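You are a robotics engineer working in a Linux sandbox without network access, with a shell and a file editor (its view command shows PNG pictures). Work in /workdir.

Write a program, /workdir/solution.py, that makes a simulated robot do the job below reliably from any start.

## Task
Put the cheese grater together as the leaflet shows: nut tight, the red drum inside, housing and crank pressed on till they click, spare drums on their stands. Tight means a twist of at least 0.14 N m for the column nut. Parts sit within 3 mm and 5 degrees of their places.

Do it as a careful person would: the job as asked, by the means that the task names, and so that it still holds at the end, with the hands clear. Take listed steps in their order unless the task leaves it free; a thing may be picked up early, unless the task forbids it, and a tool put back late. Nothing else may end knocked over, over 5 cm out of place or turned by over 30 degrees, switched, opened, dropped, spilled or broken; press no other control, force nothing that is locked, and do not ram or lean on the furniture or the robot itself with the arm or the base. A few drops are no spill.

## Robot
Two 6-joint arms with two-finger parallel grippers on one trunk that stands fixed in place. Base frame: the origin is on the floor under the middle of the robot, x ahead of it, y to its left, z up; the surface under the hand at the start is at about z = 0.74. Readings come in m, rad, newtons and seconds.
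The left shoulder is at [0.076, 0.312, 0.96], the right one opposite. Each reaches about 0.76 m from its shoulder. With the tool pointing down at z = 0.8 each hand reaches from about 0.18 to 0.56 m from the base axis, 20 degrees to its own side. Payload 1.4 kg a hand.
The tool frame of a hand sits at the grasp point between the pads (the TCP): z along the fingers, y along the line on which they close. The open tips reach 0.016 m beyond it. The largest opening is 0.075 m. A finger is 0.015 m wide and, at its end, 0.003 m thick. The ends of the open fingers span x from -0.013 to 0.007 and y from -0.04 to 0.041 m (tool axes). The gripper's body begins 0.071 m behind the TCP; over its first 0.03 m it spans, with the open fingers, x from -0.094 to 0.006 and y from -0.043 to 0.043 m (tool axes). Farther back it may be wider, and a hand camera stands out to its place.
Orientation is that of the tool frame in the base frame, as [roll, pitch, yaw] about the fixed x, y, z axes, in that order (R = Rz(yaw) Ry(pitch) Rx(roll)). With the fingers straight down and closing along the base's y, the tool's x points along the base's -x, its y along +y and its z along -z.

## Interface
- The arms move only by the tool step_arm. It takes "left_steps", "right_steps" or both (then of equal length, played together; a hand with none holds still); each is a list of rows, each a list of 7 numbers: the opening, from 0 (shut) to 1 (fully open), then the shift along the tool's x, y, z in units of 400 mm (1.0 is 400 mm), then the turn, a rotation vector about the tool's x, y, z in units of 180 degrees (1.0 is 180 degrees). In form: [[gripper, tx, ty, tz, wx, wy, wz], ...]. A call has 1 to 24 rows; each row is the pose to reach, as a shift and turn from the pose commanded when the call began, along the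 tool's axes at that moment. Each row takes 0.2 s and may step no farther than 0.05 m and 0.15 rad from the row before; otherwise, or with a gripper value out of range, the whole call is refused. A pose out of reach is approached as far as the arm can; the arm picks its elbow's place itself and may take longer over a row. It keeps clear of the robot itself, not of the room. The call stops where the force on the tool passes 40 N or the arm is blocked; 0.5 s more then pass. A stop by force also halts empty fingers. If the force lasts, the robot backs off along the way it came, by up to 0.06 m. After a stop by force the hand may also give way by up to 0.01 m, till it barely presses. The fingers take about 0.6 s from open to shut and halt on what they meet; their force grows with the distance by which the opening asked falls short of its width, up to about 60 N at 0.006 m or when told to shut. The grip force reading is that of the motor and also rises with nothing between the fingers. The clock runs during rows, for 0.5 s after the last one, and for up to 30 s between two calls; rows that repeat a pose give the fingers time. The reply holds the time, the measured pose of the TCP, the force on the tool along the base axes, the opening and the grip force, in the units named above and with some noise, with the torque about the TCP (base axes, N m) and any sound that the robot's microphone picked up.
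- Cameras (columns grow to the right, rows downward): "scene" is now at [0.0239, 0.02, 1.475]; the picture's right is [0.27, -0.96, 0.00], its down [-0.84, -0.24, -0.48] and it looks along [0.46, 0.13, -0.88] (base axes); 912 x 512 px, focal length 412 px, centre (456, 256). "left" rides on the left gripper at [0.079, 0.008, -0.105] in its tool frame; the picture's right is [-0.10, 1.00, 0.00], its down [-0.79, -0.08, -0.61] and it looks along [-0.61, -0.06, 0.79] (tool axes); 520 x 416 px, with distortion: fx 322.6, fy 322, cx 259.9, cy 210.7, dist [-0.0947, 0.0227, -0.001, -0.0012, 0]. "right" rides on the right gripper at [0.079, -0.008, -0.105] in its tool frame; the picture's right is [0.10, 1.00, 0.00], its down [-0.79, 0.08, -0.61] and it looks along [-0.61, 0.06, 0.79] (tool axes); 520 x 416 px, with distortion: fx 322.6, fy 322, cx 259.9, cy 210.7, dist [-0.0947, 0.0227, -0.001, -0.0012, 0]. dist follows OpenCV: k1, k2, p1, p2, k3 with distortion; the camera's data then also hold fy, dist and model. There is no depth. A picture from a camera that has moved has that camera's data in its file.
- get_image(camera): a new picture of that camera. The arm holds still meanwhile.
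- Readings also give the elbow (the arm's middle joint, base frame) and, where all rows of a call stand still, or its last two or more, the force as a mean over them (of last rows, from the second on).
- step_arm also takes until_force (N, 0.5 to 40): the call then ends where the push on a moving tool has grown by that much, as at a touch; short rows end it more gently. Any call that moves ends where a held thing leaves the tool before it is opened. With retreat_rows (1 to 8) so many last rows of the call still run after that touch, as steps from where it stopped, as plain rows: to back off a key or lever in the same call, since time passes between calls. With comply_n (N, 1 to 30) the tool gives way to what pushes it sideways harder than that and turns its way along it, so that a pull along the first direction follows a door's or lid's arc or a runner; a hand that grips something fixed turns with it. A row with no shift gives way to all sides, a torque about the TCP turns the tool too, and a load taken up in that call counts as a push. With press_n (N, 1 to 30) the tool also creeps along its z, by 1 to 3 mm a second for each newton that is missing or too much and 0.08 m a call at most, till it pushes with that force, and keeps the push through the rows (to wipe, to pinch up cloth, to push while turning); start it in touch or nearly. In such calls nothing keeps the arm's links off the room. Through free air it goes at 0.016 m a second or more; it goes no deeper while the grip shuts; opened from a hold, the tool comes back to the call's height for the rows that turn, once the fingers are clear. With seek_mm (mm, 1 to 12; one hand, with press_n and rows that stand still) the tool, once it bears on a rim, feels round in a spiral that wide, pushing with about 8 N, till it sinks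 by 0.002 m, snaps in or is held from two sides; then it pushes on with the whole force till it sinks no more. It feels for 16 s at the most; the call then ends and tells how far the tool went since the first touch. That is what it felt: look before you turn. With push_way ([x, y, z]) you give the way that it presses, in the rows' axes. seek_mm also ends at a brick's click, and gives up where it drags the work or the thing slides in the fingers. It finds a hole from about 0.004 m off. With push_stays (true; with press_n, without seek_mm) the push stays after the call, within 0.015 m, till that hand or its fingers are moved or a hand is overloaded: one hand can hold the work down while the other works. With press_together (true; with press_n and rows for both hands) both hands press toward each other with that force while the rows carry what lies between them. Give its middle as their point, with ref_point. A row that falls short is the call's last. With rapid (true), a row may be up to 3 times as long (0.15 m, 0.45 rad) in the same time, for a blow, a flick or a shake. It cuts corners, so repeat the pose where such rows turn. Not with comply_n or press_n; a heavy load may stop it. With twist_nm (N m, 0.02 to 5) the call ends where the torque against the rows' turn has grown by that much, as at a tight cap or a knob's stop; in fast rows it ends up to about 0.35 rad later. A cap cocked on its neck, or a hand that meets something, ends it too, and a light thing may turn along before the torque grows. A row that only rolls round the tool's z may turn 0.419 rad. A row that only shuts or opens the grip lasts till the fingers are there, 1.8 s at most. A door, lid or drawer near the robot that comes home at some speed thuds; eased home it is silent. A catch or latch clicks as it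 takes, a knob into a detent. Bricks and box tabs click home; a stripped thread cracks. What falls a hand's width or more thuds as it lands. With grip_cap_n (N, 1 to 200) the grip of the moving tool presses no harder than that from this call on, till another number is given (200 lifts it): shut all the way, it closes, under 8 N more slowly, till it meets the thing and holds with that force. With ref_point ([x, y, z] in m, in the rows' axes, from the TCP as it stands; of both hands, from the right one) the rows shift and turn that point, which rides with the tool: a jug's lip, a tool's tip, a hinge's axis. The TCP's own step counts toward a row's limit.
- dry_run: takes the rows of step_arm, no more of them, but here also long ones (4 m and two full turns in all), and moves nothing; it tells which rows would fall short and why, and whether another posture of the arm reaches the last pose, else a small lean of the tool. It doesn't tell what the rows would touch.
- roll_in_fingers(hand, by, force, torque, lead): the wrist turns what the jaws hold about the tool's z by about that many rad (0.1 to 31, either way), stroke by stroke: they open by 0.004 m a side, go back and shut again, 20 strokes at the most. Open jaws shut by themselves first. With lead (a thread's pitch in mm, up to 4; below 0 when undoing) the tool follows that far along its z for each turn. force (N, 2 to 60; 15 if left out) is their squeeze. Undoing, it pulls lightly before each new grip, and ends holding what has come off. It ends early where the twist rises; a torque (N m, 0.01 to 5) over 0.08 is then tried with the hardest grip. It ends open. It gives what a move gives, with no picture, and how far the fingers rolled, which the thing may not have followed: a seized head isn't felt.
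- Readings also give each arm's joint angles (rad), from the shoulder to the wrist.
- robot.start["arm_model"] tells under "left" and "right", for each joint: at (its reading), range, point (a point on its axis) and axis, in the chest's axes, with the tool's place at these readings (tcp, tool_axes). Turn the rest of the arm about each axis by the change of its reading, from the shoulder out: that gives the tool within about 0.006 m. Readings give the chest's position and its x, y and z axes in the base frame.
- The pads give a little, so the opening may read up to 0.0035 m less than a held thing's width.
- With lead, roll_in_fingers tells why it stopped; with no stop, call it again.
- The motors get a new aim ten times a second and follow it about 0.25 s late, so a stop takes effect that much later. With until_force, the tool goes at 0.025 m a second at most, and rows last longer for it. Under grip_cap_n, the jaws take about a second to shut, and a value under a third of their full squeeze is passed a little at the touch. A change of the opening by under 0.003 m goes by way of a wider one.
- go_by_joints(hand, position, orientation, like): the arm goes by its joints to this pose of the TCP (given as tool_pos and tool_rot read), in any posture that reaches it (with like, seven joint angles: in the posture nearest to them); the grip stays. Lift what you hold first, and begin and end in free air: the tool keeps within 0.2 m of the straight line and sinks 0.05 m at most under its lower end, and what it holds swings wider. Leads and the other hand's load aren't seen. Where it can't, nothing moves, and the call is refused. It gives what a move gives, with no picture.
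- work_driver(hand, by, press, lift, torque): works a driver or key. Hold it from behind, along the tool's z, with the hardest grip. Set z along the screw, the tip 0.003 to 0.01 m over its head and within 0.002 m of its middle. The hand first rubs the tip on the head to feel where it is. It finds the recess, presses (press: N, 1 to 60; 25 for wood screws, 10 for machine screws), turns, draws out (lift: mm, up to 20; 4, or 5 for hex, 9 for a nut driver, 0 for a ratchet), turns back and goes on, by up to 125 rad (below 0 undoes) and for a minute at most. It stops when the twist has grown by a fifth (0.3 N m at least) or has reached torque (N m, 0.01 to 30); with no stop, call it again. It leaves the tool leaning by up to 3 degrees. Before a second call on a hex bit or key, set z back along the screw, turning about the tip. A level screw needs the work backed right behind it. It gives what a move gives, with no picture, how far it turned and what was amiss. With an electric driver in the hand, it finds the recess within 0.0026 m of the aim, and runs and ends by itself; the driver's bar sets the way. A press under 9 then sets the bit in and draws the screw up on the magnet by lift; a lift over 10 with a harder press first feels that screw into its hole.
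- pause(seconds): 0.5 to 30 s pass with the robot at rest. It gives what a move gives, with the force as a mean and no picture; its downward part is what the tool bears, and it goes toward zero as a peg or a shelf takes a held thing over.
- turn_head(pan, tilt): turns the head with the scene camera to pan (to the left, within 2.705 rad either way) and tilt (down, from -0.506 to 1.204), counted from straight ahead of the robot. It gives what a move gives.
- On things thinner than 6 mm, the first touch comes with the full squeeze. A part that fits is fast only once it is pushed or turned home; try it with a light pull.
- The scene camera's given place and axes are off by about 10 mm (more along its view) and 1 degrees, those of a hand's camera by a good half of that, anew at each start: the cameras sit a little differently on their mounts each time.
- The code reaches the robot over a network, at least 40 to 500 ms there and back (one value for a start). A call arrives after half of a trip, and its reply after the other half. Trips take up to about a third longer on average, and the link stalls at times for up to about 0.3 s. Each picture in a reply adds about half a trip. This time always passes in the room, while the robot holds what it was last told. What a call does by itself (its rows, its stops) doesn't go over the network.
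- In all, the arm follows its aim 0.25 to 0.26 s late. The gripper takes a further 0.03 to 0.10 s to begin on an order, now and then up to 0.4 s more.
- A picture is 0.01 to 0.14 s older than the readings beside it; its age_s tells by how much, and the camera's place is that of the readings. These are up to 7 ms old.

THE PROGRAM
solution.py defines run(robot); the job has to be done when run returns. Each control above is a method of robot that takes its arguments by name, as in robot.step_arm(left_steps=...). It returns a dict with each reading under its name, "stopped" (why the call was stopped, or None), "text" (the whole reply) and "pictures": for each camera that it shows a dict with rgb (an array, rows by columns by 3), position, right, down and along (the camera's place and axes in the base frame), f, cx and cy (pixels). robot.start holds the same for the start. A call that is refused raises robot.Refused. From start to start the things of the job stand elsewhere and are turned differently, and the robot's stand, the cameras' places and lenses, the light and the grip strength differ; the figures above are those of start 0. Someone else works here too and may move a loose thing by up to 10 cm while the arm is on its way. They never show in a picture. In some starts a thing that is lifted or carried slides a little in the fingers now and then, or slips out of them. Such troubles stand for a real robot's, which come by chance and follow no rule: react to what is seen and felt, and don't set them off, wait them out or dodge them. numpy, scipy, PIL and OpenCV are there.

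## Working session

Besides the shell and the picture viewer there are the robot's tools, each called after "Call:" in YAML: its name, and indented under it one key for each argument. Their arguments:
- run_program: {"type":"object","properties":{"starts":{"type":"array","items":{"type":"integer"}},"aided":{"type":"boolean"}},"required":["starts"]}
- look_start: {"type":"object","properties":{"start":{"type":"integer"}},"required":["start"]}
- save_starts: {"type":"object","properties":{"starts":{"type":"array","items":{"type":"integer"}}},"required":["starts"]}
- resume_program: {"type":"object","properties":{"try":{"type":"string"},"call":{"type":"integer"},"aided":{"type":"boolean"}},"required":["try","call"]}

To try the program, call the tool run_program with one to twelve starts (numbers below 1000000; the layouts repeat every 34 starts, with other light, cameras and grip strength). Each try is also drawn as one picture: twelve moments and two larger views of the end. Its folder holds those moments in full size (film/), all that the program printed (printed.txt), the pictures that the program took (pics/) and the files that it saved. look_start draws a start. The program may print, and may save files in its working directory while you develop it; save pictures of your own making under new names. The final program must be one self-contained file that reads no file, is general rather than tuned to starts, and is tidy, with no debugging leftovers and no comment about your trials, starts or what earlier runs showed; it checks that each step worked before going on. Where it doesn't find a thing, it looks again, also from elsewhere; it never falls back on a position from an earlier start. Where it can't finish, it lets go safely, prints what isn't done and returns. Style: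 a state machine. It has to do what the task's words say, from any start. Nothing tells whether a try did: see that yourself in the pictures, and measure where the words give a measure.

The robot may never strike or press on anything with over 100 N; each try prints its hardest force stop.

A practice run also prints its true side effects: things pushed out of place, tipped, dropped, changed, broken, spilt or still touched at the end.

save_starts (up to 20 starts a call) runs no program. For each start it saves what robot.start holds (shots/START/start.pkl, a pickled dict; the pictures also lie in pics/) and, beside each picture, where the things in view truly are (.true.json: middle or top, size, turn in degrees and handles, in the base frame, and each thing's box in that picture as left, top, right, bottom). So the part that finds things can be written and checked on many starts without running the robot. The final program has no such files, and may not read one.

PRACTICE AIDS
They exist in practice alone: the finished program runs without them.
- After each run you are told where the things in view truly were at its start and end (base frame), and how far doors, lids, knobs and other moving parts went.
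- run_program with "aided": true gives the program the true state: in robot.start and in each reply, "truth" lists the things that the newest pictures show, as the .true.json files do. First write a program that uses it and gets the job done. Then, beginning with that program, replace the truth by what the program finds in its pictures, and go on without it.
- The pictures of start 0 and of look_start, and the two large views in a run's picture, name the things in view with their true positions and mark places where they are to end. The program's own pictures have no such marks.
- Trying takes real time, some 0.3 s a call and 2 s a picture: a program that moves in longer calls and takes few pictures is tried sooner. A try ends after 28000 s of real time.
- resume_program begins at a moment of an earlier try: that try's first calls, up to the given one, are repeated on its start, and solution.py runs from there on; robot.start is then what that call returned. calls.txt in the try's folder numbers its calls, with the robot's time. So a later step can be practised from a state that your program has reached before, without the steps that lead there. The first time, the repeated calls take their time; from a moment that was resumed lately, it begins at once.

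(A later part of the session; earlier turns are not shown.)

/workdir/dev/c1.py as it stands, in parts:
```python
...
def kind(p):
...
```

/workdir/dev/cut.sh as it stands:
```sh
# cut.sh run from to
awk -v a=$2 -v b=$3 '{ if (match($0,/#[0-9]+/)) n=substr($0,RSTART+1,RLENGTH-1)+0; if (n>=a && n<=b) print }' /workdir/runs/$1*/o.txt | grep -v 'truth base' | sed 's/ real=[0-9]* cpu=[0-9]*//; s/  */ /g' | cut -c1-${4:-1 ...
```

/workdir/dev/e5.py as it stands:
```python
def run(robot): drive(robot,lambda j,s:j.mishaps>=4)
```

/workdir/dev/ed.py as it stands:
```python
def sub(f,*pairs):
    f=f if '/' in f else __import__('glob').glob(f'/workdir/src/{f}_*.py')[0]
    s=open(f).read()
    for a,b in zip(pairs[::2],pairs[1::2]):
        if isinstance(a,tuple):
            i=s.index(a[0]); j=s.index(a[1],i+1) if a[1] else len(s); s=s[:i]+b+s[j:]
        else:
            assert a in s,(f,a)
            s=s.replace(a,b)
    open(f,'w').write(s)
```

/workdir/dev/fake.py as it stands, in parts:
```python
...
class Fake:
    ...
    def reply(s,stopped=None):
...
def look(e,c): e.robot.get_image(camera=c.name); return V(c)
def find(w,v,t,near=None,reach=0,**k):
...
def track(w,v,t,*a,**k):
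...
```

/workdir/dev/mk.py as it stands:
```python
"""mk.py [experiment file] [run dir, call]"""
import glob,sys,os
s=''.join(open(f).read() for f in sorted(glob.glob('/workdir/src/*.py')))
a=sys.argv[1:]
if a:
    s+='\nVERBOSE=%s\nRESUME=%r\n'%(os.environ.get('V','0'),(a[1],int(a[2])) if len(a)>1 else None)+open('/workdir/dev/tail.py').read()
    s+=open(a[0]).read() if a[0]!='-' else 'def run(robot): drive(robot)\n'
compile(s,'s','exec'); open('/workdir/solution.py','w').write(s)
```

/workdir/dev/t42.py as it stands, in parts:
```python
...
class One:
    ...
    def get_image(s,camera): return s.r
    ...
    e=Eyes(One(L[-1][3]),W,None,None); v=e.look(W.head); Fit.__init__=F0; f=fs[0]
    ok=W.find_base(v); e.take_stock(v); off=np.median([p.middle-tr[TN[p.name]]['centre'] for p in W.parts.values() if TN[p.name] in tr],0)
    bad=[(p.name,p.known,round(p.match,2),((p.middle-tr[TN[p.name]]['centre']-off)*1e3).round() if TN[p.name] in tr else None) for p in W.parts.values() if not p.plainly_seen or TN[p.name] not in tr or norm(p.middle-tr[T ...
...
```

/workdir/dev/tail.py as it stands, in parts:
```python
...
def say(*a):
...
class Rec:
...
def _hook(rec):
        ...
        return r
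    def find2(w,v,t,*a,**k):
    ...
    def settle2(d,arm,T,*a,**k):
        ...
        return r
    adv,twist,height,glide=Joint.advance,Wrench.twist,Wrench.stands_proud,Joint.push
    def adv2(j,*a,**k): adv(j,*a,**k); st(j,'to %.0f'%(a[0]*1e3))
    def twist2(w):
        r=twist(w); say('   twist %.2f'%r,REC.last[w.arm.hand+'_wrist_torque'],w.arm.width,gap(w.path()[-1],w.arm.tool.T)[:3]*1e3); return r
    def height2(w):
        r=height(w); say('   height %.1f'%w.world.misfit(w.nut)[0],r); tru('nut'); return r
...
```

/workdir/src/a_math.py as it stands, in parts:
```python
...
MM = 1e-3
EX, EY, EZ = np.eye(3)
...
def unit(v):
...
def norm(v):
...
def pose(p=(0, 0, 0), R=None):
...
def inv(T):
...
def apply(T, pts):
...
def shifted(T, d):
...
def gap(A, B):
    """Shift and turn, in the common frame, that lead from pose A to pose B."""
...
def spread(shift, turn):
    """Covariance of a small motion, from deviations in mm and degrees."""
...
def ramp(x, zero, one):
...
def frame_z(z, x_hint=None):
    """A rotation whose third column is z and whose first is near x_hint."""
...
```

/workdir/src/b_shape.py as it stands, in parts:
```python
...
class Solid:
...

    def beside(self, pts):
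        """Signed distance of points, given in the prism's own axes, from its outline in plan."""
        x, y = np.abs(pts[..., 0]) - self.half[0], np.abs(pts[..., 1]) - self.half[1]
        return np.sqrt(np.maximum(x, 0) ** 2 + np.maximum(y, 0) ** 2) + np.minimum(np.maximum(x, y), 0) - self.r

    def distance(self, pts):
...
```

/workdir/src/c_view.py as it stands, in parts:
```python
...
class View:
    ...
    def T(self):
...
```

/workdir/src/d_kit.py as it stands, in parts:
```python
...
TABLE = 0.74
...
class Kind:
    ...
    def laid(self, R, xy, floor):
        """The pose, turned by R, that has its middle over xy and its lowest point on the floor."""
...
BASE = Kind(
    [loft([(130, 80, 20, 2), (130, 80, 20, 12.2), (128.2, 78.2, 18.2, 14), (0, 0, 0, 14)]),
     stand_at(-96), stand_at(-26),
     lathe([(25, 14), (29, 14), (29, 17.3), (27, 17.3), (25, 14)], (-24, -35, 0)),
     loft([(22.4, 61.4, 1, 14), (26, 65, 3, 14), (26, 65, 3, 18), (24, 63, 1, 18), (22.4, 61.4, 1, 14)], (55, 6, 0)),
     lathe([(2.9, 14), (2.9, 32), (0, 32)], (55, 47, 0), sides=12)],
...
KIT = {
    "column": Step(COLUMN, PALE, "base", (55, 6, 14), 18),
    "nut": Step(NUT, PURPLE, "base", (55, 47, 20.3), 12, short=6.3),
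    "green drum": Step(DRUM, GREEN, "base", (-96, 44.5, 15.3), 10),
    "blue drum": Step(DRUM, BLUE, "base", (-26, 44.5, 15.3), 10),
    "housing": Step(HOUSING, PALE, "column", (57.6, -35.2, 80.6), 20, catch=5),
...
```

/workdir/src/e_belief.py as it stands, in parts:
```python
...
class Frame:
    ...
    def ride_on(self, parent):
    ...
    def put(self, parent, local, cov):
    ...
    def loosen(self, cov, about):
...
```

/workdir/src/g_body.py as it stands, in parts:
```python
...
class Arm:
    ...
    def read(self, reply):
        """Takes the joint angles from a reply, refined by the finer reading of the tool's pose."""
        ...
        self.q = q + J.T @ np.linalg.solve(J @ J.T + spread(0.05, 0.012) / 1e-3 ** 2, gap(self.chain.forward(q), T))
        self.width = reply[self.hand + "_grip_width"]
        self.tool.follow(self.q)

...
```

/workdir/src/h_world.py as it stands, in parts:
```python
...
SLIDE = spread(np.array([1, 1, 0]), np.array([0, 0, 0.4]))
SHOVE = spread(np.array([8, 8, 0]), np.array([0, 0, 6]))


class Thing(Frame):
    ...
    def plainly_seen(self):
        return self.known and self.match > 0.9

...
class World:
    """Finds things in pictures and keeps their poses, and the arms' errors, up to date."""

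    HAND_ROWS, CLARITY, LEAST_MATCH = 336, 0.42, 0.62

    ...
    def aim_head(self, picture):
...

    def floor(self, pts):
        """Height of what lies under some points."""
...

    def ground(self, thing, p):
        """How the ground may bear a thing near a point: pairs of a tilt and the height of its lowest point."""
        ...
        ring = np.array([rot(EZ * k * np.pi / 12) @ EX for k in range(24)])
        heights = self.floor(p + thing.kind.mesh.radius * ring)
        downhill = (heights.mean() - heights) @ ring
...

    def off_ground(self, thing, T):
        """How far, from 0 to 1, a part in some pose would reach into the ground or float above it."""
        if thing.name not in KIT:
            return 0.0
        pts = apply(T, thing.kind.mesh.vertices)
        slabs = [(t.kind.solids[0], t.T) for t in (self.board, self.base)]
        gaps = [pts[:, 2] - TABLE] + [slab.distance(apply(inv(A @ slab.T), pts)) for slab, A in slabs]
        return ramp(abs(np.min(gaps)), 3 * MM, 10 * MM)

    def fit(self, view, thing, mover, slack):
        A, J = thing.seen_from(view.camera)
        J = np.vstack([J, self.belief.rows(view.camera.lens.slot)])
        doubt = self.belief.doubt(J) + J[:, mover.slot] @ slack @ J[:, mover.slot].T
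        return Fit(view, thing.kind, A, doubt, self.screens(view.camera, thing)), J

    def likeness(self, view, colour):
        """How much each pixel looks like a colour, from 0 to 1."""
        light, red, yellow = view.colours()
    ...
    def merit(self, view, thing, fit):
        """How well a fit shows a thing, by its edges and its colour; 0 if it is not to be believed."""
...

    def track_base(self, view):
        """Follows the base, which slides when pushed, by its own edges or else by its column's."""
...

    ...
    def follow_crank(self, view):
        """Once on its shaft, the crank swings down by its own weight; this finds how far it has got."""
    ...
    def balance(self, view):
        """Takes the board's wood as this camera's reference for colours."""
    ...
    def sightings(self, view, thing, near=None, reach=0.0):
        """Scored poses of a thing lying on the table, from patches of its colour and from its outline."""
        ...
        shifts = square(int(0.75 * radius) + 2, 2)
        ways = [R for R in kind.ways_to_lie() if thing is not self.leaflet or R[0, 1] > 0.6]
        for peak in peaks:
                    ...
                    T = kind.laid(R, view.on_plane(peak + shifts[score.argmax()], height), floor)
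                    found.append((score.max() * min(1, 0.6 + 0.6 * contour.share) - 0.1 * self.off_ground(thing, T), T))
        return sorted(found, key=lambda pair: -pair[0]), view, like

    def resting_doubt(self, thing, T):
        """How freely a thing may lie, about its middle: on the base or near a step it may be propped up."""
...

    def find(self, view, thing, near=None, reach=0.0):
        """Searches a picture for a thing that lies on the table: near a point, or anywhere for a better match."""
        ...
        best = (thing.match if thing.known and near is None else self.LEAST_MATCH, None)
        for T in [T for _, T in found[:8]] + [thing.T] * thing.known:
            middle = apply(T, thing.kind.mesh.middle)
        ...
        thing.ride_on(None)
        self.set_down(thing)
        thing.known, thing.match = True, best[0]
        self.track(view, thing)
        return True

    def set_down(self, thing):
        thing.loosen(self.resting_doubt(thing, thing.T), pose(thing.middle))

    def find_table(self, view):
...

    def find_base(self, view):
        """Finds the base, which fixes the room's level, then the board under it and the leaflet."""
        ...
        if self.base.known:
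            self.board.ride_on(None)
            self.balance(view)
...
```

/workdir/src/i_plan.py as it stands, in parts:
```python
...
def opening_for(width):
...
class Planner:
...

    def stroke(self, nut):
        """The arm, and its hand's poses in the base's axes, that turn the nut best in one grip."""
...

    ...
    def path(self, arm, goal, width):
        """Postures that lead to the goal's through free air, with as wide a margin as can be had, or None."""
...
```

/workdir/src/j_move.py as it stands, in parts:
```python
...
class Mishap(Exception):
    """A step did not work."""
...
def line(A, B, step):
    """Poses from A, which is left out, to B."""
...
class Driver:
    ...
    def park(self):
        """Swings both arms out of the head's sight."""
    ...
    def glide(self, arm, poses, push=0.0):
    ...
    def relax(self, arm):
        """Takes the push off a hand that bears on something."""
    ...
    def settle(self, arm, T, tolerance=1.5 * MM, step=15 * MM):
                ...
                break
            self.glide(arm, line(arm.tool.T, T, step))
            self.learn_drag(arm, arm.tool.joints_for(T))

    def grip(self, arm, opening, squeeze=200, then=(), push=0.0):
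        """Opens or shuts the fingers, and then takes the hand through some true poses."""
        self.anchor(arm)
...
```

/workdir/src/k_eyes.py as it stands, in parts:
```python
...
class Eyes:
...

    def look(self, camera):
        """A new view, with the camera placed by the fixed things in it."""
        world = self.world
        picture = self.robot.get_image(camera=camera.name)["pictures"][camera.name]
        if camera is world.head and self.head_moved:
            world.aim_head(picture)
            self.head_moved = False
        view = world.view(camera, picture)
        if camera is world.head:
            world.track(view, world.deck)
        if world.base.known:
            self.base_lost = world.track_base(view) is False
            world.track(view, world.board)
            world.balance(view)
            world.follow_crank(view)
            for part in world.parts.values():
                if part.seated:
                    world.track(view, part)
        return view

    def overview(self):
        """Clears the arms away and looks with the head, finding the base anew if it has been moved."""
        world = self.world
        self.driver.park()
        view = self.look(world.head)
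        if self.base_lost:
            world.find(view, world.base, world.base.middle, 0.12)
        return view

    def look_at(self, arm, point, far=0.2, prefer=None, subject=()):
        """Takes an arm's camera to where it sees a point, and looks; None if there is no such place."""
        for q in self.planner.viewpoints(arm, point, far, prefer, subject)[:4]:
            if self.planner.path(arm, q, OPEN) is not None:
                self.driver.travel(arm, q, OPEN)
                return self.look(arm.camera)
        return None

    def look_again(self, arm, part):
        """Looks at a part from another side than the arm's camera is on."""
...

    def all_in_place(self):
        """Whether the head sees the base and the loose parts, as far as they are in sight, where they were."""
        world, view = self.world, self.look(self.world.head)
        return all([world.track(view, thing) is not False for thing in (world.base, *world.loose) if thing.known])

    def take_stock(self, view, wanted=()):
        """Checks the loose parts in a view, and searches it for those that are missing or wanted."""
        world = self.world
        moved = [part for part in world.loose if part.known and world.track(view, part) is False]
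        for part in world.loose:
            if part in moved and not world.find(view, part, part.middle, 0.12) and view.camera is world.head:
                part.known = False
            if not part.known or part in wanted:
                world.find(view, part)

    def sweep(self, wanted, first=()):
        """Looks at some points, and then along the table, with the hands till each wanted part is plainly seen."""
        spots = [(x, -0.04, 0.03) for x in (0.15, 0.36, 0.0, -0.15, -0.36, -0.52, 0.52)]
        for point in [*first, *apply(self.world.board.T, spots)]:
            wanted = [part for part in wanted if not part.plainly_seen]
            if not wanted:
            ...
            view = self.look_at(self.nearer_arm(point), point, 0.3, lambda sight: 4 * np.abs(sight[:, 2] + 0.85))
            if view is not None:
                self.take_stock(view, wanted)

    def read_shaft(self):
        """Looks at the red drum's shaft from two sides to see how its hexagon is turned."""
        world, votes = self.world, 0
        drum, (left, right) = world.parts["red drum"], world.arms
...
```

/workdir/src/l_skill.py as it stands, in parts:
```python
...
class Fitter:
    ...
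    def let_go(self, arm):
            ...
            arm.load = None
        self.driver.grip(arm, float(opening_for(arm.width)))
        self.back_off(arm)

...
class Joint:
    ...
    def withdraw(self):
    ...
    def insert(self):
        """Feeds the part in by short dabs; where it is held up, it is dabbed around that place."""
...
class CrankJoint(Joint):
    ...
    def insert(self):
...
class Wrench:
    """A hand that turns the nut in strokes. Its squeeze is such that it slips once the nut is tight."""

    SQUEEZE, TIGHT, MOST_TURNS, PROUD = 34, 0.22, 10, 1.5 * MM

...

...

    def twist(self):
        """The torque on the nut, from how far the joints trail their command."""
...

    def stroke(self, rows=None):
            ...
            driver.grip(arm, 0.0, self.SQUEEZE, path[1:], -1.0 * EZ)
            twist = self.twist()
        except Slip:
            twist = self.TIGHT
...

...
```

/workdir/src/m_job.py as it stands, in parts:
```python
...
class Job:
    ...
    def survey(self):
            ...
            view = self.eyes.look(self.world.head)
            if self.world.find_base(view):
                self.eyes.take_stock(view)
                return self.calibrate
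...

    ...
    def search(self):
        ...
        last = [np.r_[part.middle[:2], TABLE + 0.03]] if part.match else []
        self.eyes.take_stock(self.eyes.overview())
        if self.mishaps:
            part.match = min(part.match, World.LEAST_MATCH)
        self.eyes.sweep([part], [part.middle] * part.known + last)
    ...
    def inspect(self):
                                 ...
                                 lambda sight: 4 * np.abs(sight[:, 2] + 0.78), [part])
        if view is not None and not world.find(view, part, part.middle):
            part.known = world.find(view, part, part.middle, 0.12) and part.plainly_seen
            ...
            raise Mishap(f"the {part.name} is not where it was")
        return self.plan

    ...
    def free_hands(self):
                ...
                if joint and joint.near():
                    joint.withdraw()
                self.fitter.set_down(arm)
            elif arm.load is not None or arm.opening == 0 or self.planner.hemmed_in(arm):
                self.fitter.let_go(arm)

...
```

```bash
cd /workdir; python3 - <<'E'
import sys; sys.path.insert(0,'dev')
from ed import sub
sub('h','HAND_ROWS, CLARITY, LEAST_MATCH = 336, 0.42, 0.62','HAND_ROWS, CLARITY = 336, 0.42',
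'SHOVE = spread(np.array([8, 8, 0]), np.array([0, 0, 6]))\n','SHOVE = spread(np.array([8, 8, 0]), np.array([0, 0, 6]))\nFAINT, PLAIN = 0.62, 0.9\n',
'self.match > 0.9','self.match > PLAIN',
('    def off_ground','    def fit(self'),
'''    def off_ground(self, thing, T):
        """How far a part in some pose would reach into the ground or float above it."""
        if thing.name not in KIT:
            return 0.0
        pts = apply(T, thing.kind.mesh.vertices)
        slabs = [(t.kind.solids[0], t.T) for t in (self.board, self.base)]
        return abs(np.min([pts[:, 2] - TABLE] + [slab.distance(apply(inv(A @ slab.T), pts)) for slab, A in slabs]))

    def unlikely(self, thing, T):
        return 0.1 * ramp(self.off_ground(thing, T), 3 * MM, 10 * MM)

    def land(self, view, part):
        """Moves a part along the line of sight, which a far view leaves in doubt, till it rests on the ground."""
        shifts = np.linspace(-0.025, 0.025, 34)[:, None] * unit(part.middle - view.T[:3, 3])
        part.local = shifted(part.T, min(shifts, key=lambda d: self.off_ground(part, shifted(part.T, d)) + 0.1 * norm(d)))

''',
'0.1 * self.off_ground(thing, T)','self.unlikely(thing, T)',
'''    def track_base(self''','''    def missing(self, view, thing):
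        """Whether a view shows that a thing is not where it is expected."""
        fit = self.fit(view, thing, thing, spread(1, 1))[0]
        return fit.telling and not self.merit(view, thing, fit)

    def track_base(self''',
'if thing is not self.leaflet or R[0, 1] > 0.6]','if thing.name in KIT or R[0, 1] > 0.6]',
('    def find(self, view','        for T in [T for'),
'''    def find(self, view, thing, near=None, reach=0.0, least=FAINT):
        """Searches a picture, anywhere or near a point, for a thing that lies on the table and matches so well at least."""
        found, small, like = self.sightings(view, thing, near, reach)
        screens, best = self.screens(view.camera, thing), (least, None)
''',
'''        self.track(view, thing)
        return True

    def set_down(self, thing):
        thing.loosen(self.resting_doubt(thing, thing.T), pose(thing.middle))
''','''        self.track(view, thing)
        if view.camera is self.head and thing.name in KIT:
            self.land(view, thing)
        return True
''',
'        self.set_down(thing)\n','        thing.loosen(self.resting_doubt(thing, thing.T), pose(thing.middle))\n',
('    def find_base(self','            self.board.ride_on(None)'),
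'''    def find_base(self, view, near=None):
        """Finds the base, which fixes the room's level."""
        base = self.base
        if not self.find(view, base, near, 0.12, (FAINT + PLAIN) / 2):
            return False
        base.put(None, BASE.laid(frame_z(EZ, base.T[:3, 0]), base.middle, TABLE + 14 * MM), 9 * SHOVE)
        return self.track(view, base)

    def find_fixtures(self, view):
        """Finds the base, then the board under it, the table and the leaflet."""
        rows = view.tone[view.size[1] // 4:3 * view.size[1] // 4].reshape(-1, 3)
        view.camera.cast = np.array([np.percentile(rows[:, 0], 85), 0.27, 0.49])
        found = self.find_base(view)
        self.board.put(self.base, pose([0, -0.055, -0.012]), spread(4 * (EX + EY), 0.3 * EZ))
        self.base.known = self.board.known = bool(found and self.track(view, self.board, [spread(45 * (EX + EY), EZ)], self.board.T))
        if self.base.known:
''')
sub('k',('    def look(self','    def look_at'),
'''    def look(self, camera):
        """A new view, with the camera placed by the fixed things in it."""
        world = self.world
        picture = self.robot.get_image(camera=camera.name)["pictures"][camera.name]
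        if camera is world.head and self.head_moved:
            world.aim_head(picture)
            self.head_moved = False
        view = world.view(camera, picture)
        if camera is world.head:
            world.track(view, world.deck)
        if world.base.known:
            self.follow_base(view)
            world.track(view, world.board)
            world.balance(view)
            world.follow_crank(view)
            for part in world.parts.values():
                if part.seated:
                    world.track(view, part)
        return view

    def follow_base(self, view):
        """Where a view misses the base, the head looks for it; work on it cannot go on if it has been moved far."""
        world, before = self.world, self.world.base.middle
        self.base_lost = world.track_base(view) is False
        if self.base_lost and view.camera is world.head:
            self.base_lost = not world.find_base(view, before)
        elif self.base_lost:
            self.look(world.head)
            if self.base_lost or norm(world.base.middle - before) > 0.015:
                raise Mishap("the base is not where it was")
            world.track_base(view)

    def overview(self):
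        """Clears the arms away and looks with the head."""
        self.driver.park()
        return self.look(self.world.head)

''',
('    def all_in_place','    def sweep'),
'''    def all_in_place(self):
        """Whether the head sees the base and the loose parts, as far as they are in sight, where they were."""
        world, view = self.world, self.look(self.world.head)
        return not self.base_lost and not any(world.missing(view, part) for part in world.loose if part.known)

    def survey_parts(self, view):
        """Checks the loose parts in the head's view, and searches it for those that are not where they were."""
        world = self.world
        for part in [part for part in world.loose if not part.known or world.missing(view, part)]:
            part.known = part.known and world.find(view, part, part.middle, 0.12)
            if not part.plainly_seen:
                world.find(view, part, least=part.match if part.known else FAINT)

    def take_stock(self, view, parts):
        """Sees from a hand's view how some loose parts lie, as far as they are in sight."""
        for part in parts:
            if part.known and self.world.track(view, part) is False:
                self.world.find(view, part, part.middle, 0.12, PLAIN)

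''',
'''                self.take_stock(view, wanted)
''','''                self.take_stock(view, self.world.loose)
                for part in wanted:
                    self.world.find(view, part, least=part.match if part.known else FAINT)
''')
sub('m','self.world.find_base(view):\n                self.eyes.take_stock(view)','self.world.find_fixtures(view):\n                self.eyes.survey_parts(view)',
'self.eyes.take_stock(self.eyes.overview())','self.eyes.survey_parts(self.eyes.overview())',
'World.LEAST_MATCH','FAINT',
('        if view is not None and not world.find(view, part, part.middle):','        return self.plan'),
'''        if view is not None:
            if not (world.find(view, part, part.middle) or world.find(view, part, part.middle, 0.12, PLAIN)):
                part.known = False
                raise Mishap(f"the {part.name} is not where it was")
            self.eyes.take_stock(view, [other for other in world.loose if other is not part])
''',
'''                    joint.withdraw()
''','''                    joint.withdraw()
                if self.eyes.base_lost:
                    self.eyes.overview()
''')
sub('g','''        self.width = reply[self.hand + "_grip_width"]
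''','''        self.width, self.force = reply[self.hand + "_grip_width"], norm(reply[self.hand + "_ft_force"])
''')
sub('j','''            self.glide(arm, line(arm.tool.T, T, step))
''','''            self.glide(arm, line(arm.tool.T, T, step))
            if arm.force > 12 and norm(gap(arm.tool.T, T)[:3]) > 5 * MM:
                self.relax(arm)
                raise Mishap(f"something is in the {arm.hand} hand's way")
''')
sub('l','''        self.driver.grip(arm, float(opening_for(arm.width)))
''','''        if arm.opening == 0:
            self.driver.grip(arm, float(opening_for(arm.width)))
''')
sub('/workdir/dev/t42.py','W.find_base(v); e.take_stock(v)','W.find_fixtures(v); e.survey_parts(v)','>.012]','>.008]')
E
grep -n "^def norm\|^norm" src/a_math.py; OMP_NUM_THREADS=1 python3 dev/t42.py 033 > /tmp/a.txt 2>&1 & OMP_NUM_THREADS=1 python3 dev/t42.py 034 > /tmp/b.txt 2>&1; wait; cat /tmp/a.txt /tmp/b.txt | sed 's/np.float64//g; s/array//g; s/  */ /g'; cat dev/fake.py | head -70
```

```text
25:def norm(v):
033_start129 deck q0.98 n151 s1 True [ 2.2 -1.3 0.9] []
033_start42 deck q0.93 n289 s2 True [ 0.7 4.1 -0.2] []
033_start50 deck q0.98 n128 s1 True [-1.1 -2.6 -0.1] [('cup', True, (1.27), ([ 8., 9., -13.]))]
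033_start54 deck q0.93 n291 s3 True [ 1.6 -2.4 0.3] []
033_start56 deck q0.99 n145 s1 True [ 0.7 -3.4 0.3] [('housing', True, (1.27), ([ 9., -7., -14.]))]
033_start71 deck q0.93 n283 s4 True [-1.1 0.1 0.3] []
033_start78 deck q0.93 n291 s5 True [1.6 3.1 0. ] [('housing', True, (1.29), ([ 9., -10., -14.]))]
033_start79 deck q0.92 n220 s4 True [-0.2 -2.8 0.1] [('nut', True, (1.5), ([ 3., -0., -12.]))]
033_start89 deck q0.94 n290 s1 True [1.1 1.4 0.4] []
033_start99 deck q0.95 n123 s1 True [-2.2 0.3 -0.3] [('nut', True, (1.47), ([ 3., -4., -12.]))]
034_start123 deck q0.90 n277 s6 True [-2.4 1.7 -0.1] []
034_start57 deck q0.94 n286 s6 True [-0.6 1.5 -0.4] []
034_start59 deck q0.93 n171 s6 True [-2. 4.5 0.5] []
034_start60 deck q0.93 n289 s3 True [ 0.3 2.7 -0.5] [('housing', True, (1.29), ([ 10., -6., -13.])), ('chute', True, (1.28), ([ 7., -7., -10.]))]
034_start62 deck q0.97 n124 s1 True [-2.3 -7.8 -0. ] []
034_start63 deck q0.97 n135 s1 True [ 0.7 -1.3 0.4] [('blue drum', True, (0.88), ([-6., -1., 3.])), ('housing', True, (1.25), ([ 11., -5., -13.])), ('cup', True, (1.26), ([ 7., 7., -12.]))]
034_start66 deck q0.98 n123 s1 True [-2.6 2.7 0.2] []
034_start67 deck q0.99 n142 s1 True [-2.2 0.1 0.4] [('housing', True, (1.32), ([ 8., -4., -13.]))]
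034_start84 deck q0.93 n291 s3 True [ 1.4 0.2 -0.1] []
034_start98 deck q0.99 n147 s2 True [-1.2 3.7 0.3] [('housing', True, (1.4), ([ 8., -4., -13.]))]
"""fake.py starts [chaos] : runs solution.py (dev build) on a kinematic stand-in with perfect sight"""
import sys,os,pickle,time,json,glob
src=open('/workdir/solution.py').read(); exec(compile(src,'/workdir/solution.py','exec'))
exec(open('/workdir/dev/lib.py').read().split('\n',3)[3])
CHAOS=float(sys.argv[2]) if len(sys.argv)>2 else 0
class Fake:
    class Refused(Exception): pass
    def __init__(s,n):
        s.start=pickle.load(open(f'/workdir/shots/{n}/start.pkl','rb')); s.W=fakeworld(n); s.t=0; s.rng=np.random.default_rng(n)
        s.ch={a.hand:a.chain for a in s.W.arms}; s.q={h:np.array(s.start[h+'_joint angles'])[Chain.USED] for h in HANDS}
        s.T={h:s.ch[h].forward(s.q[h]) for h in HANDS}; s.w={h:.075 for h in HANDS}; s.text=''; s.low=1
    def reply(s,stopped=None):
        s.t+=.9; r=dict(clock=s.t,stopped=stopped,text=s.text); s.text=''
        for h in HANDS:
            T=s.ch[h].forward(s.q[h]); r.update({h+'_joint angles':np.insert(s.q[h],2,0),h+'_tool_pos':T[:3,3],h+'_tool_rot':Rotation.from_matrix(T[:3,:3]).as_euler('xyz'),h+'_grip_width':s.w[h],h+'_ft_force':[0]*3,h+'_wrist_torque':[0]*3})
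        return r
    def to(s,h,T):
        a=REC.job.world.arms[HANDS.index(h)]; q,room=s.ch[h].inverse(T); s.T[h]=T
        if not np.allclose(s.ch[h].forward(q[0]),T,atol=2e-3) or (q[0]<s.ch[h].low).any() or (q[0]>s.ch[h].high).any(): s.text='hand out of reach %s'%q[0]
        if s.pressing: return
        b=(Driver.FRICTION+Driver.FRICTION_PER_LOAD*np.abs(a.tool.factors(q[0])[1]))/Driver.STIFFNESS; s.q[h]=np.clip(s.q[h],q[0]-b,q[0]+b)
    pressing=False
    def go_by_joints(s,hand,position,orientation,like): s.to(hand,pose(position,Rotation.from_euler('xyz',orientation).as_matrix())); return s.reply()
    def turn_head(s,**k): return s.reply()
    def pause(s,**k): return s.reply()
    def get_image(s,camera): s.t+=1; return dict(pictures={})
    def step_arm(s,**k):
        f=sys._getframe(); s.pressing=False; stopped=None
        while f: s.pressing|=f.f_code.co_name in ('press','push','worm_on'); f=f.f_back
        if s.pressing: s.text='click'
        if s.pressing and REC.job.joint: p=REC.job.part; p.local=inv(p.parent.T)@REC.job.world.nearest_home(p)
        for h in HANDS:
            T0=P=s.T[h]; j=REC.job; a=j.world.arms[HANDS.index(h)]
            for x in k.get(h+'_steps',[]):
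                T=T0@pose(np.array(x[1:4])*.4,rot(np.array(x[4:])*np.pi)); g=gap(P,T); P=T
                if norm(g[:3])>.05 or norm(g[3:])>.15 or not 0<=x[0]<=1: raise s.Refused('row %s %s'%(g,x[0]))
                s.to(h,T); s.t+=.2
                if x[0]: s.w[h]=x[0]*.075
                elif a.load is None and s.w[h]: s.w[h]=j.transfer.width-.001 if j.transfer.arm is a and norm(j.part.middle-a.tool.T[:3,3])<.09 else .027 if j.part.kind is NUT else 0
            if a.load is not None and s.w[h] and s.rng.random()<CHAOS/2: s.w[h]=0; stopped='the held thing left the tool'; DROPPED.add(a.load.name)
        s.pressing=False
        return s.reply(stopped)
class V:
    def __init__(s,c): s.camera=c; s.T=c.T
DROPPED=set()
def look(e,c): e.robot.get_image(camera=c.name); return V(c)
def find(w,v,t,near=None,reach=0,**k):
    o={**F.W.parts,'base':F.W.base,'board':F.W.board,'leaflet':F.W.leaflet}[t.name]
    if not o.known: o.put(None,o.kind.laid(np.eye(3),F.W.base.T[:3,3]+[-.1,.48,0],TABLE),spread(0,0)); o.known=True
    if t.name in KIT and F.rng.random()<CHAOS: return False
    if not t.known or t.name in DROPPED: t.put(None,o.T,spread(0,0)); DROPPED.discard(t.name)
    t.known=True; return True
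def track(w,v,t,*a,**k):
    if t.kind is NUT and t.parent is w.base: t.local=w.seat(t)
    if t.name in KIT and t.parent is None and w.misfit(t)[0]<12: t.local=shifted(t.T,(w.support(t).T@w.seat(t))[:3,3]-t.T[:3,3])
    return F.rng.random()>CHAOS and t.name not in DROPPED
World.shaft_vote=lambda w,v: np.exp(6j*F.rng.random()); Eyes.look=look; World.find=find; World.track=track; World.find_base=lambda w,v: all([find(w,v,t) for t in (w.base,w.board,w.leaflet)]); Wrench.twist=lambda w:.3
dump=lambda *a:None
def _hook(rec): _G['print']=lambda *a: say('PRINT',*a)
import builtins
for n in eval(sys.argv[1]):
    os.makedirs(f'/tmp/f/{n}',exist_ok=True); os.chdir(f'/tmp/f/{n}'); _OUT[0]=None; F=Fake(n); t=time.time(); run(F); o=open('o.txt').read().split('\n')
    builtins.print(n,'t=%.0f calls %d cpu %.0f'%(F.t,REC.n,time.time()-t),[p.name for p in REC.job.world.parts.values() if not p.seated],[l[:110] for l in o if 'PRINT' in l or 'Error' in l or 'reach' in l][-6:],flush=True)
```

```bash
cd /workdir; python3 - <<'E'
import sys; sys.path.insert(0,'dev')
from ed import sub
sub('h',('    def floor(self','    def ground(self'),
'''    def beside(self, pts):
        """How far some points are beside the board and the base, which are the two steps in the ground."""
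        return np.array([t.kind.solids[0].beside(apply(inv(t.T), pts)) for t in (self.board, self.base)])

''',
'heights = self.floor(p + thing.kind.mesh.radius * ring)','heights = np.where(self.beside(p + thing.kind.mesh.radius * ring) < 0, self.STEPS, TABLE).max(0)',
('        slabs = [(t.kind.solids[0], t.T)','    def unlikely'),
'''        return abs(min(pts[:, 2].min() - TABLE, np.maximum(self.beside(pts), pts[:, 2] - self.STEPS).min()))

''',
'''    HAND_ROWS, CLARITY = 336, 0.42
''','''    HAND_ROWS, CLARITY = 336, 0.42
    STEPS = TABLE + np.array([[12], [26]]) * MM
''')
sub('/workdir/dev/fake.py','def find(w,v,t,near=None,reach=0,**k):','def find(w,v,t,near=None,reach=0,least=0):','t.known=True; return True','t.known=True; t.match=1.; return True','World.find_base=lambda','World.missing=lambda w,v,t: not track(w,v,t); World.track_fitted=track; World.find_fixtures=lambda')
E
grep -n "floor(" src/*.py dev/*.py | head -5; OMP_NUM_THREADS=1 python3 dev/t42.py 033 > /tmp/a.txt 2>&1 & OMP_NUM_THREADS=1 python3 dev/t42.py 034 > /tmp/b.txt 2>&1; wait; cat /tmp/a.txt /tmp/b.txt | sed 's/np.float64//g; s/array//g; s/  */ /g' | grep -v '\[\]$'
```

```text
dev/hy.py:11:    print('q%.2f n%d paint %.2f'%(f.quality,f.contour.count,sample(like,uv).mean() if len(uv) else 0),p.middle*1e3,'tilt %.0f clear %.1f'%(np.arccos(p.T[2,2])/DEG,(pts[:,2]-W.floor(pts)).min()*1e3))
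034_start63 deck q0.97 n135 s1 True [ 0.4 -1.3 0.5] [('blue drum', True, (0.88), ([-5., -1., 2.]))]
```

```bash
cd /workdir; sed -i 's/(pts\[:,2\]-W.floor(pts)).min()/W.off_ground(p,p.T)/' dev/hy.py; bash dev/cut.sh 034_start66 58 110 | head -60; grep "truth nut" runs/034_start66/o.txt; python3 dev/calls.py 034_start66 66 70
```

```text
 #60 pic right
 nut True q0.77 n82 s6 d[-0.1 0.1 1. -0.7 0.2 -0.5] err [-1.4 2.8 -2.1] tilt 0.4/3
 > to 2 #61 h 5.1 [3.1 0.9 5.1] [ 0.4 -0.8 -0.2] F [1.4, 0.2, 1.2] w 0.027
== #63 t=148 real=245 mem=187,cpu=49 tighten nut
 #65 pic right
 nut True q0.75 n71 s16 d[-0.2 2.4 -0.6 -0.3 0.1 0.3] err [-3.9 1.2 -0.5] tilt 0.4/0
 height 5.4 True
 truth nut [0.599, -0.043, 0.787] -72.0 0
 twist 0.16 [0.04, -0.05, 0.06] 0.0272 [ 0.3 0.7 -0.2]
 twist 0.06 [-0.16, -0.09, 0.08] 0.0272 [-0.3 0.8 -0.5]
 twist 0.14 [0.0, 0.05, 0.07] 0.027 [0.4 0.6 1.3]
 twist 0.15 [-0.05, 0.11, 0.07] 0.0272 [-0. 1. 0.8]
 twist 0.25 [-0.27, 0.17, 0.06] 0.0272 [ 1.2 0.9 -0.2]
 #80 pic right
 nut True q0.77 n67 s5 d[-0.4 2.7 -0.7 0.4 0. 0.1] err [-2.4 0. -0. ] tilt 0.3/0
 height 5.9 True
 truth nut [0.599, -0.042, 0.787] 169.0 0
 twist 0.05 [0.06, 0.13, 0.06] 0.0272 [-2.6 1.1 -1.1]
 twist 0.07 [-0.1, -0.13, 0.11] 0.027 [-0.3 1. -0.3]
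 twist 0.05 [-0.32, 0.13, 0.05] 0.027 [ 0.4 -0.4 -0.8]
 #87 pic right
 nut True q0.74 n69 s4 d[-0.3 2.6 -0.7 0.4 0. 0. ] err [-1.9 0.1 -0.2] tilt 0.2/0
 height 5.8 True
 truth nut [0.599, -0.042, 0.787] 98.0 0
 twist 0.17 [-0.3, 0.13, 0.03] 0.0272 [-2.1 0.5 -1.7]
 twist 0.09 [-0.09, 0.17, 0.07] 0.0272 [-1. 1.5 -1. ]
 twist 0.08 [-0.1, -0.04, 0.08] 0.027 [-0.6 1.4 -0.6]
 twist 0.11 [-0.14, 0.01, 0.07] 0.0268 [ 0. 1. -0.2]
 twist 0.12 [0.0, 0.1, 0.07] 0.0272 [-2.5 1.2 -1.9]
 twist 0.05 [0.02, -0.12, 0.04] 0.0272 [-1.5 1.6 0.7]
 twist 0.13 [-0.1, 0.05, 0.09] 0.0272 [-0.6 0.4 -1.5]
 twist 0.11 [-0.11, 0.09, 0.02] 0.0272 [-1.5 1.5 -1.8]
 #104 pic right
 nut True q0.68 n76 s33 d[-1.8 1.9 0. 0.7 -0.1 0.3] err [-4.5 -2.2 0.2] tilt 0.5/0
 height 5.2 True
 truth nut [0.599, -0.042, 0.786] -90.0 0
 twist 0.12 [-0.16, 0.13, 0.12] 0.0268 [ 0.9 1.4 -1.6]
 twist 0.18 [-0.19, 0.1, 0.1] 0.0272 [-1.1 0.5 -1.8]
 twist 0.17 [-0.17, 0.06, 0.05] 0.0274 [-1.8 0.9 -1.4]
 twist 0.10 [-0.11, 0.04, 0.03] 0.0272 [-1.9 1.1 -2.6]
 twist 0.09 [-0.15, 0.08, 0.05] 0.027 [-1.2 1.9 -1.1]
 twist 0.12 [-0.13, 0.14, 0.03] 0.0272 [-1. 0.4 -0.6]
 twist 0.12 [-0.2, -0.06, 0.08] 0.0274 [-1.3 0.2 -2. ]
 twist 0.04 [-0.13, 0.05, 0.06] 0.0274 [-1.1 2. -1.2]
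   truth nut [0.599, -0.043, 0.787] -72.0 0
   truth nut [0.599, -0.042, 0.787] 169.0 0
   truth nut [0.599, -0.042, 0.787] 98.0 0
   truth nut [0.599, -0.042, 0.786] -90.0 0
   truth nut [0.599, -0.041, 0.786] 86.0 0
   truth nut [0.598, -0.04, 0.785] -99.0 0
   truth nut [0.598, -0.039, 0.785] 74.0 0
   truth nut [0.598, -0.038, 0.784] -113.0 0
   truth nut [0.598, -0.038, 0.784] 59.0 0
   truth nut [0.598, -0.037, 0.783] -130.0 0
   truth nut [0.598, -0.037, 0.783] 41.0 0
   truth nut [0.596, -0.036, 0.782] -146.0 0
   truth nut [0.596, -0.036, 0.782] 23.0 0
   truth nut [0.596, -0.035, 0.781] -166.0 0
   truth nut [0.596, -0.035, 0.781] 108.0 0
   truth nut [0.596, -0.035, 0.781] 107.0 0
66 step_arm right 3 last [39.    18.84  -2.06  45.397  0.002  0.021 -0.004] {} t151.6 q [0.482 1.114 0.925 0.541 1.723 0.187] w 0.039  
67 step_arm right 1 last [ 39.    -10.64   -0.368 -14.39   -0.002  -0.014  -0.001] {} t152.4 q [0.483 1.11  0.913 0.562 1.723 0.187] w 0.039  
68 step_arm right 1 last [39.     0.685 -0.527  2.404  0.004 -0.007  0.001] {} t153.3 q [0.483 1.105 0.927 0.539 1.723 0.187] w 0.039  
69 step_arm right 5 last [ 0.    21.733  4.957 12.217  0.24   0.054  0.338] {'grip_cap_n': 34} t155.7 q [0.525 1.22  0.691 0.763 1.953 0.581] w 0.0272  
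70 step_arm right 5 last [ 39.    -21.355   0.187 -12.824  -0.248  -0.051  -0.339] {'grip_cap_n': 200} t158.6 q [0.482 1.101 0.941 0.529 1.719 0.182] w 0.0391  
```

```bash
cd /workdir; cat > dev/tw.py <<'E'
import glob,re,numpy as np,sys
np.set_printoptions(precision=2,suppress=True,linewidth=200)
for f in sorted(x for g in sys.argv[1].split(',') for x in glob.glob(f'/workdir/runs/{g}*/o.txt')):
    s=open(f).read(); m=re.findall(r'twist (-?[\d.]+) \[.*, (-?[\d.]+)\] ([\d.]+)',s)
    if len(m)<10: continue
    t=np.array(m,float); y=re.findall(r'truth nut \[.*, (.*)\] (.*) ',s)
    print(f.split('/')[-2],len(t),'free %.2f+-%.2f max %.2f'%(np.median(t[:-5,0]),t[:-5,0].std(),t[:-5,0].max()),t[-5:,0],'read %.2f'%np.median(t[:-5,1]),t[-4:,1],[b for a,b in y[-2:]])
E
python3 dev/tw.py 032,033,034
```

```text
032_start35 25 free 0.04+-0.03 max 0.10 [0.38 0.36 0.47 0.47 0.45] read 0.07 [0.36 0.46 0.49 0.4 ] ['-55.0', '-56.0']
032_start38 25 free 0.04+-0.02 max 0.09 [0.06 0.4  0.36 0.37 0.39] read 0.05 [0.39 0.31 0.44 0.38] ['-116.0', '-119.0']
032_start41 28 free 0.10+-0.07 max 0.25 [0.15 0.59 0.56 0.46 0.36] read 0.09 [0.39 0.51 0.45 0.38] ['40.0', '2.0']
032_start46 25 free 0.09+-0.06 max 0.17 [0.17 0.39 0.39 0.33 0.41] read 0.06 [0.26 0.28 0.4  0.36] ['-172.0', '-173.0']
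032_start48 24 free 0.05+-0.03 max 0.10 [0.11 0.35 0.34 0.33 0.32] read 0.08 [0.3  0.37 0.28 0.35] ['-55.0', '-62.0']
032_start51 25 free 0.11+-0.05 max 0.23 [0.1  0.39 0.24 0.32 0.26] read 0.08 [0.33 0.23 0.28 0.23] ['-121.0', '-123.0']
032_start58 43 free 0.12+-0.05 max 0.22 [0.1  0.44 0.42 0.38 0.42] read 0.07 [0.39 0.44 0.41 0.4 ] ['-142.0', '-144.0']
032_start68 35 free 0.09+-0.08 max 0.27 [0.15 0.45 0.4  0.44 0.48] read 0.11 [0.33 0.37 0.41 0.39] ['-163.0', '-164.0']
032_start70 43 free 0.08+-0.09 max 0.52 [0.07 0.05 0.02 0.42 0.41] read 0.07 [0.11 0.12 0.45 0.43] ['146.0', '146.0']
032_start95 75 free 0.08+-0.12 max 0.49 [0.01 0.08 0.2  0.53 0.42] read 0.07 [0.04 0.1  0.39 0.29] ['-104.0', '-105.0']
033_start129 101 free -0.05+-0.08 max 0.22 [0.1  0.41 0.36 0.39 0.21] read 0.06 [0.34 0.27 0.33 0.36] ['4.0', '3.0']
033_start42 25 free 0.03+-0.03 max 0.12 [-0.    0.34  0.31  0.29  0.29] read 0.06 [0.26 0.3  0.23 0.32] ['50.0', '48.0']
033_start54 25 free 0.03+-0.03 max 0.13 [0.06 0.32 0.48 0.44 0.42] read 0.06 [0.23 0.46 0.41 0.41] ['-117.0', '-126.0']
033_start56 29 free 0.13+-0.08 max 0.29 [0.18 0.34 0.43 0.41 0.3 ] read 0.11 [0.24 0.35 0.39 0.26] ['105.0', '91.0']
033_start71 25 free 0.06+-0.02 max 0.10 [0.07 0.37 0.39 0.35 0.38] read 0.06 [0.31 0.34 0.37 0.38] ['-101.0', '-106.0']
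033_start78 24 free 0.05+-0.03 max 0.09 [0.01 0.35 0.43 0.35 0.43] read 0.07 [0.36 0.39 0.36 0.33] ['142.0', '136.0']
033_start79 45 free 0.06+-0.04 max 0.14 [0.03 0.39 0.52 0.47 0.43] read 0.07 [0.27 0.46 0.39 0.4 ] ['-123.0', '-134.0']
033_start89 24 free 0.03+-0.04 max 0.12 [0.06 0.35 0.37 0.37 0.37] read 0.06 [0.32 0.32 0.36 0.34] ['-46.0', '-53.0']
033_start99 25 free 0.05+-0.07 max 0.26 [0.11 0.37 0.4  0.44 0.41] read 0.06 [0.33 0.46 0.41 0.34] ['10.0', '9.0']
034_start123 25 free 0.06+-0.03 max 0.08 [0.01 0.34 0.48 0.41 0.42] read 0.06 [0.37 0.49 0.4  0.37] ['-55.0', '-58.0']
034_start57 24 free 0.05+-0.03 max 0.09 [0.03 0.38 0.41 0.4  0.39] read 0.06 [0.29 0.3  0.32 0.42] ['-19.0', '-27.0']
034_start59 25 free 0.06+-0.03 max 0.16 [0.03 0.43 0.37 0.36 0.29] read 0.07 [0.41 0.32 0.33 0.32] ['179.0', '175.0']
034_start60 24 free 0.07+-0.04 max 0.14 [0.06 0.37 0.37 0.35 0.38] read 0.08 [0.38 0.37 0.31 0.32] ['30.0', '24.0']
034_start62 25 free 0.06+-0.06 max 0.27 [0.07 0.31 0.38 0.46 0.36] read 0.08 [0.24 0.4  0.39 0.36] ['-78.0', '-79.0']
034_start63 88 free 0.09+-0.05 max 0.24 [0.08 0.35 0.37 0.36 0.3 ] read 0.08 [0.21 0.36 0.38 0.3 ] ['8.0', '-6.0']
034_start66 103 free 0.09+-0.05 max 0.25 [0.2  0.43 0.3  0.4  0.35] read 0.07 [0.42 0.33 0.4  0.35] ['108.0', '107.0']
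034_start67 45 free 0.03+-0.03 max 0.13 [0.02 0.35 0.43 0.38 0.42] read 0.04 [0.3  0.36 0.36 0.4 ] ['153.0', '147.0']
034_start84 24 free 0.04+-0.03 max 0.10 [0.08 0.34 0.32 0.36 0.31] read 0.05 [0.31 0.26 0.28 0.3 ] ['71.0', '67.0']
034_start98 25 free 0.04+-0.02 max 0.08 [0.02 0.48 0.38 0.37 0.36] read 0.08 [0.43 0.41 0.34 0.39] ['-53.0', '-56.0']
```

```bash
cd /workdir; python3 - <<'E'
import glob,re,numpy as np
Fr=[];Ti=[]
for f in sorted(glob.glob('/workdir/runs/03[1-4]*/o.txt')):
    if any(k in f for k in ('032_start70','032_start95','032_start35','031_')): continue
    m=re.findall(r'twist (-?[\d.]+) \[.*, (-?[\d.]+)\] ([\d.]+)',open(f).read())
    if len(m)<10: continue
    t=np.array(m,float)[:,:2]; t=np.c_[t,t.mean(1),.3*t[:,0]+.7*t[:,1]]; Fr.append(t[:-4]); Ti.append(t[-3:])
Fr=np.vstack(Fr);Ti=np.vstack(Ti); print(len(Fr)); print(np.percentile(Fr,[50,90,99,99.7,100],axis=0).round(2)); print(np.percentile(Ti,[0,3,10,50],axis=0).round(2))
E
```

```text
832
[[0.06 0.07 0.06 0.06]
 [0.15 0.11 0.12 0.11]
 [0.24 0.17 0.2  0.19]
 [0.27 0.23 0.22 0.21]
 [0.29 0.24 0.25 0.25]]
[[0.21 0.23 0.24 0.23]
 [0.27 0.24 0.27 0.26]
 [0.3  0.28 0.3  0.3 ]
 [0.38 0.36 0.37 0.36]]
```

```bash
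cd /workdir; python3 - <<'E'
import sys; sys.path.insert(0,'dev')
from ed import sub
sub('l',('    def twist(self):','    def stroke('),'','            twist = self.twist()\n','            twist = arm.twist\n','34, 0.22, 10','34, 0.21, 10')
sub('g','''        self.width, self.force = reply[self.hand + "_grip_width"], norm(reply[self.hand + "_ft_force"])
''','''        self.width = reply[self.hand + "_grip_width"]
        self.force, self.twist = norm(reply[self.hand + "_ft_force"]), reply[self.hand + "_wrist_torque"][2]
''')
sub('/workdir/dev/tail.py','Joint.advance,Wrench.twist,','Joint.advance,Wrench.stroke,',('    def twist2(w):','    def height2'),'''    def twist2(w,*a):
        r=twist(w,*a); say('   twist %.2f'%r); return r
''')
sub('/workdir/dev/fake.py',"; Wrench.twist=lambda w:.3","","h+'_wrist_torque':[0]*3","h+'_wrist_torque':[.3]*3")
open('/workdir/dev/tw.py','w').write('''import glob,re,numpy as np,sys
np.set_printoptions(precision=2,suppress=True,linewidth=200)
for f in sorted(x for g in sys.argv[1].split(',') for x in glob.glob(f'/workdir/runs/{g}*/o.txt')):
    s=open(f).read(); m=re.findall(r'twist (-?[\\d.]+)',s)
    if len(m)<10: continue
    t=np.array(m,float); y=re.findall(r'truth nut \\[.*, (.*)\\] (.*) ',s)
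    print(f.split('/')[-2],len(t),'free %.2f+-%.2f max %.2f'%(np.median(t[:-5]),t[:-5].std(),t[:-5].max()),t[-5:],[b for a,b in y[-2:]])
''')
E
sed -n 25,28p src/a_math.py; python3 dev/mk.py -; (OMP_NUM_THREADS=1 python3 dev/fake.py '[4,16]' 2>&1 | tail -8) & (OMP_NUM_THREADS=1 python3 dev/fake.py '[20,7]' 0.05 2>&1 | tail -8); wait; bash dev/cut.sh 034_start66 486 500; bash dev/cut.sh 034_start59 160 171;  bash dev/cut.sh 034_start59 215 224
```

```text
def norm(v):
    return float(np.linalg.norm(v))


20 t=688 calls 346 cpu 27 [] ['PRINT Trouble: the nut is not where it was.', 'PRINT Trouble: the held thing left the tool.', 'PRINT Trouble: the held thing left the tool.', 'PRINT Trouble: the pusher is not seen in the hand.', 'PRINT The grater is assembled.']
7 t=680 calls 347 cpu 28 [] ['PRINT Trouble: the held thing left the tool.', 'PRINT Trouble: the green drum is not seen at its place.', 'PRINT Trouble: the housing is not where it was.', 'PRINT Trouble: the housing is not seen in the hand.', 'PRINT The grater is assembled.']
4 t=570 calls 302 cpu 34 [] ['PRINT The grater is assembled.']
16 t=549 calls 291 cpu 21 [] ['PRINT The grater is assembled.']
 #487 pic left
 cup True q0.83 n306 s2 d[-0.1 -0.2 1.5 0.1 -0.1 -0.2] err [ 1.3 -1.9 2.7] tilt 0.3/0
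 #489 pic left
 cup True q0.71 n307 s17 d[ 0.3 -1.8 0.3 0.2 -0.5 0.6] err [-3.6 -2.1 0.7] tilt 0.9/2
== #489 t=966 real=1169 mem=189,cpu=132 fit cup
 #491 pic left
 cup True q0.72 n307 s3 d[ 0.2 -0.2 0.2 0. -0.3 0.3] err [-3.6 -2.3 0.3] tilt 0.4/1
 > to -4 #492 h 2.3 [ 1.4 -0.2 2.3] [-0.3 -0.2 0.2] F [-1.0, 0.7, 3.5] w 0.0555
 > rub #493 h 3.3 [ 2. -0.6 3.3] [-0.5 -0.3 0.1] F [-2.6, 1.5, 1.2] w 0.0555
== #495 t=977 real=1184 mem=189,cpu=133 verify cup
 #496 pic left
 cup True q0.84 n308 s8 d[ 0.5 -0.9 -0.8 -3. 1.6 1.6] err [-2.8 -1.4 0.7] tilt 4.1/4
 misfit 2.5 mm 4.1 deg in base [-23.3 -33.1 17.1]
 truth cup [0.514, 0.043, 0.794] -56.0 4
 #498 pic left
 board False q0.78 n234 s50 d[-0. 0.4 0. -0.1 -0.1 0. ] 
 crank False q0.28 n89 s7 d[ 0.6 0.5 0.2 0.7 -0.1 0.3] err [-11.1 -2.5 -1.3] tilt 90.2/90
 cup True q0.85 n264 s3 d[-0.9 -0.3 0.3 -0.3 0.1 -0.1] err [-3. -2.5 0.5] tilt 4.2/4
 misfit 2.2 mm 4.2 deg in base [-22.5 -33. 16.9]
 truth cup [0.514, 0.043, 0.794] -56.0 4
 #500 pic left
 cup True q0.87 n252 s1 d[-0.1 0. 0.1 -0.2 -0.1 -0. ] err [-2.9 -2.4 0.5] tilt 4.3/4
 misfit 2.2 mm 4.3 deg in base [-22.4 -33. 16.9]
 truth cup [0.514, 0.043, 0.794] -56.0 4
PRINT Trouble: the cup is not home.
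== #500 t=987 real=1195 mem=189,cpu=137 plan cup
 plan left tilt 54 at [-3.7 3.7 46.5] w 0.057 seat True cost 2.0
== #500 t=987 real=1196 mem=189,cpu=137 pick cup
 #163 pic left
 blue drum True q0.79 n338 s0 d[ 0. -0.1 0.1 0. 0.1 -0. ] err [-1.1 -1.6 0.7] tilt 0.6/1
 > to -2 #164 h 3.6 [ 0.2 -0.2 3.6] [-0.1 -0.2 0.2] F [-1.8, 1.1, 2.9] w 0.0512
 > to -4 #165 h -0.8 [ 0.2 -1.3 -0.8] [-0.1 0. -0.1] F [-1.2, 0.5, 2.7] w 0.0512
== #167 t=481 real=637 mem=189,cpu=68 verify blue drum
 #168 pic left
 nut False q0.36 n90 s17 d[-0.7 0.1 -0.1 0. -0.2 0.2] err [-2.1 -1.9 -0.3] tilt 0.8/0
 blue drum True q0.86 n385 s1 d[-1.5 1.2 -0.6 0.4 0.2 -0.1] err [-2.1 -3.8 0.1] tilt 0.4/0
 misfit 2.7 mm 0.4 deg in base [-23.2 43.8 15.3]
 truth blue drum [0.545, -0.014, 0.816] 4.0 0
 #170 pic left
 blue drum True q0.81 n363 s19 d[ 0.9 -1.8 -0.6 0.3 0.4 -0.1] err [-1.2 -3.1 -0.4] tilt 0.3/0
 misfit 2.4 mm 0.3 deg in base [-23.6 45.2 14.8]
 truth blue drum [0.545, -0.014, 0.816] 4.0 0
== #170 t=487 real=644 mem=189,cpu=70 choose blue drum
 #171 pic scene
 housing True q0.75 n115 s1 d[-0.6 0.5 -1.2 -0.2 -0. 0.1] err [-0.8 -3.7 -2.8] tilt 1.2/0
== #171 t=487 real=645 mem=189,cpu=71 inspect housing
== #215 t=576 real=733 mem=189,cpu=85 push_home red drum
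 #217 pic left
 red drum True q0.73 n207 s2 d[ 0.1 -0.5 -1.4 0.9 -0.2 -1.1] err [-1.8 -2.7 0.1] tilt 89.7/90
== #220 t=584 real=740 mem=189,cpu=86 verify red drum
 #221 pic left
 red drum True q0.78 n174 s8 d[-0.5 0.1 3.2 0.6 -0.4 -0.8] err [-2.1 -1.8 0.7] tilt 89.0/89
 misfit 2.9 mm 0.6 deg in base [ 11.9 -34.7 130.8]
 truth red drum [0.464, -0.098, 0.883] -179.0 89
 #223 pic left
 red drum True q0.62 n171 s6 d[ 0. -0.6 -0.8 0.5 -0.4 0.2] err [-2.2 -1.3 0.7] tilt 89.3/89
 misfit 2.4 mm 1.1 deg in base [ 11.2 -34.5 131.2]
 truth red drum [0.464, -0.098, 0.883] -179.0 89
== #223 t=590 real=747 mem=189,cpu=89 choose red drum
 #224 pic scene
 crank True q0.83 n43 s0 d[ 0. 0.1 0. -0. 0. -0.1] err [-3. -1.5 1.7] tilt 89.1/90
== #224 t=590 real=748 mem=189,cpu=89 inspect crank
```

```bash
cd /workdir; python3 dev/mk.py dev/e5.py
```

```text
(no output)
```

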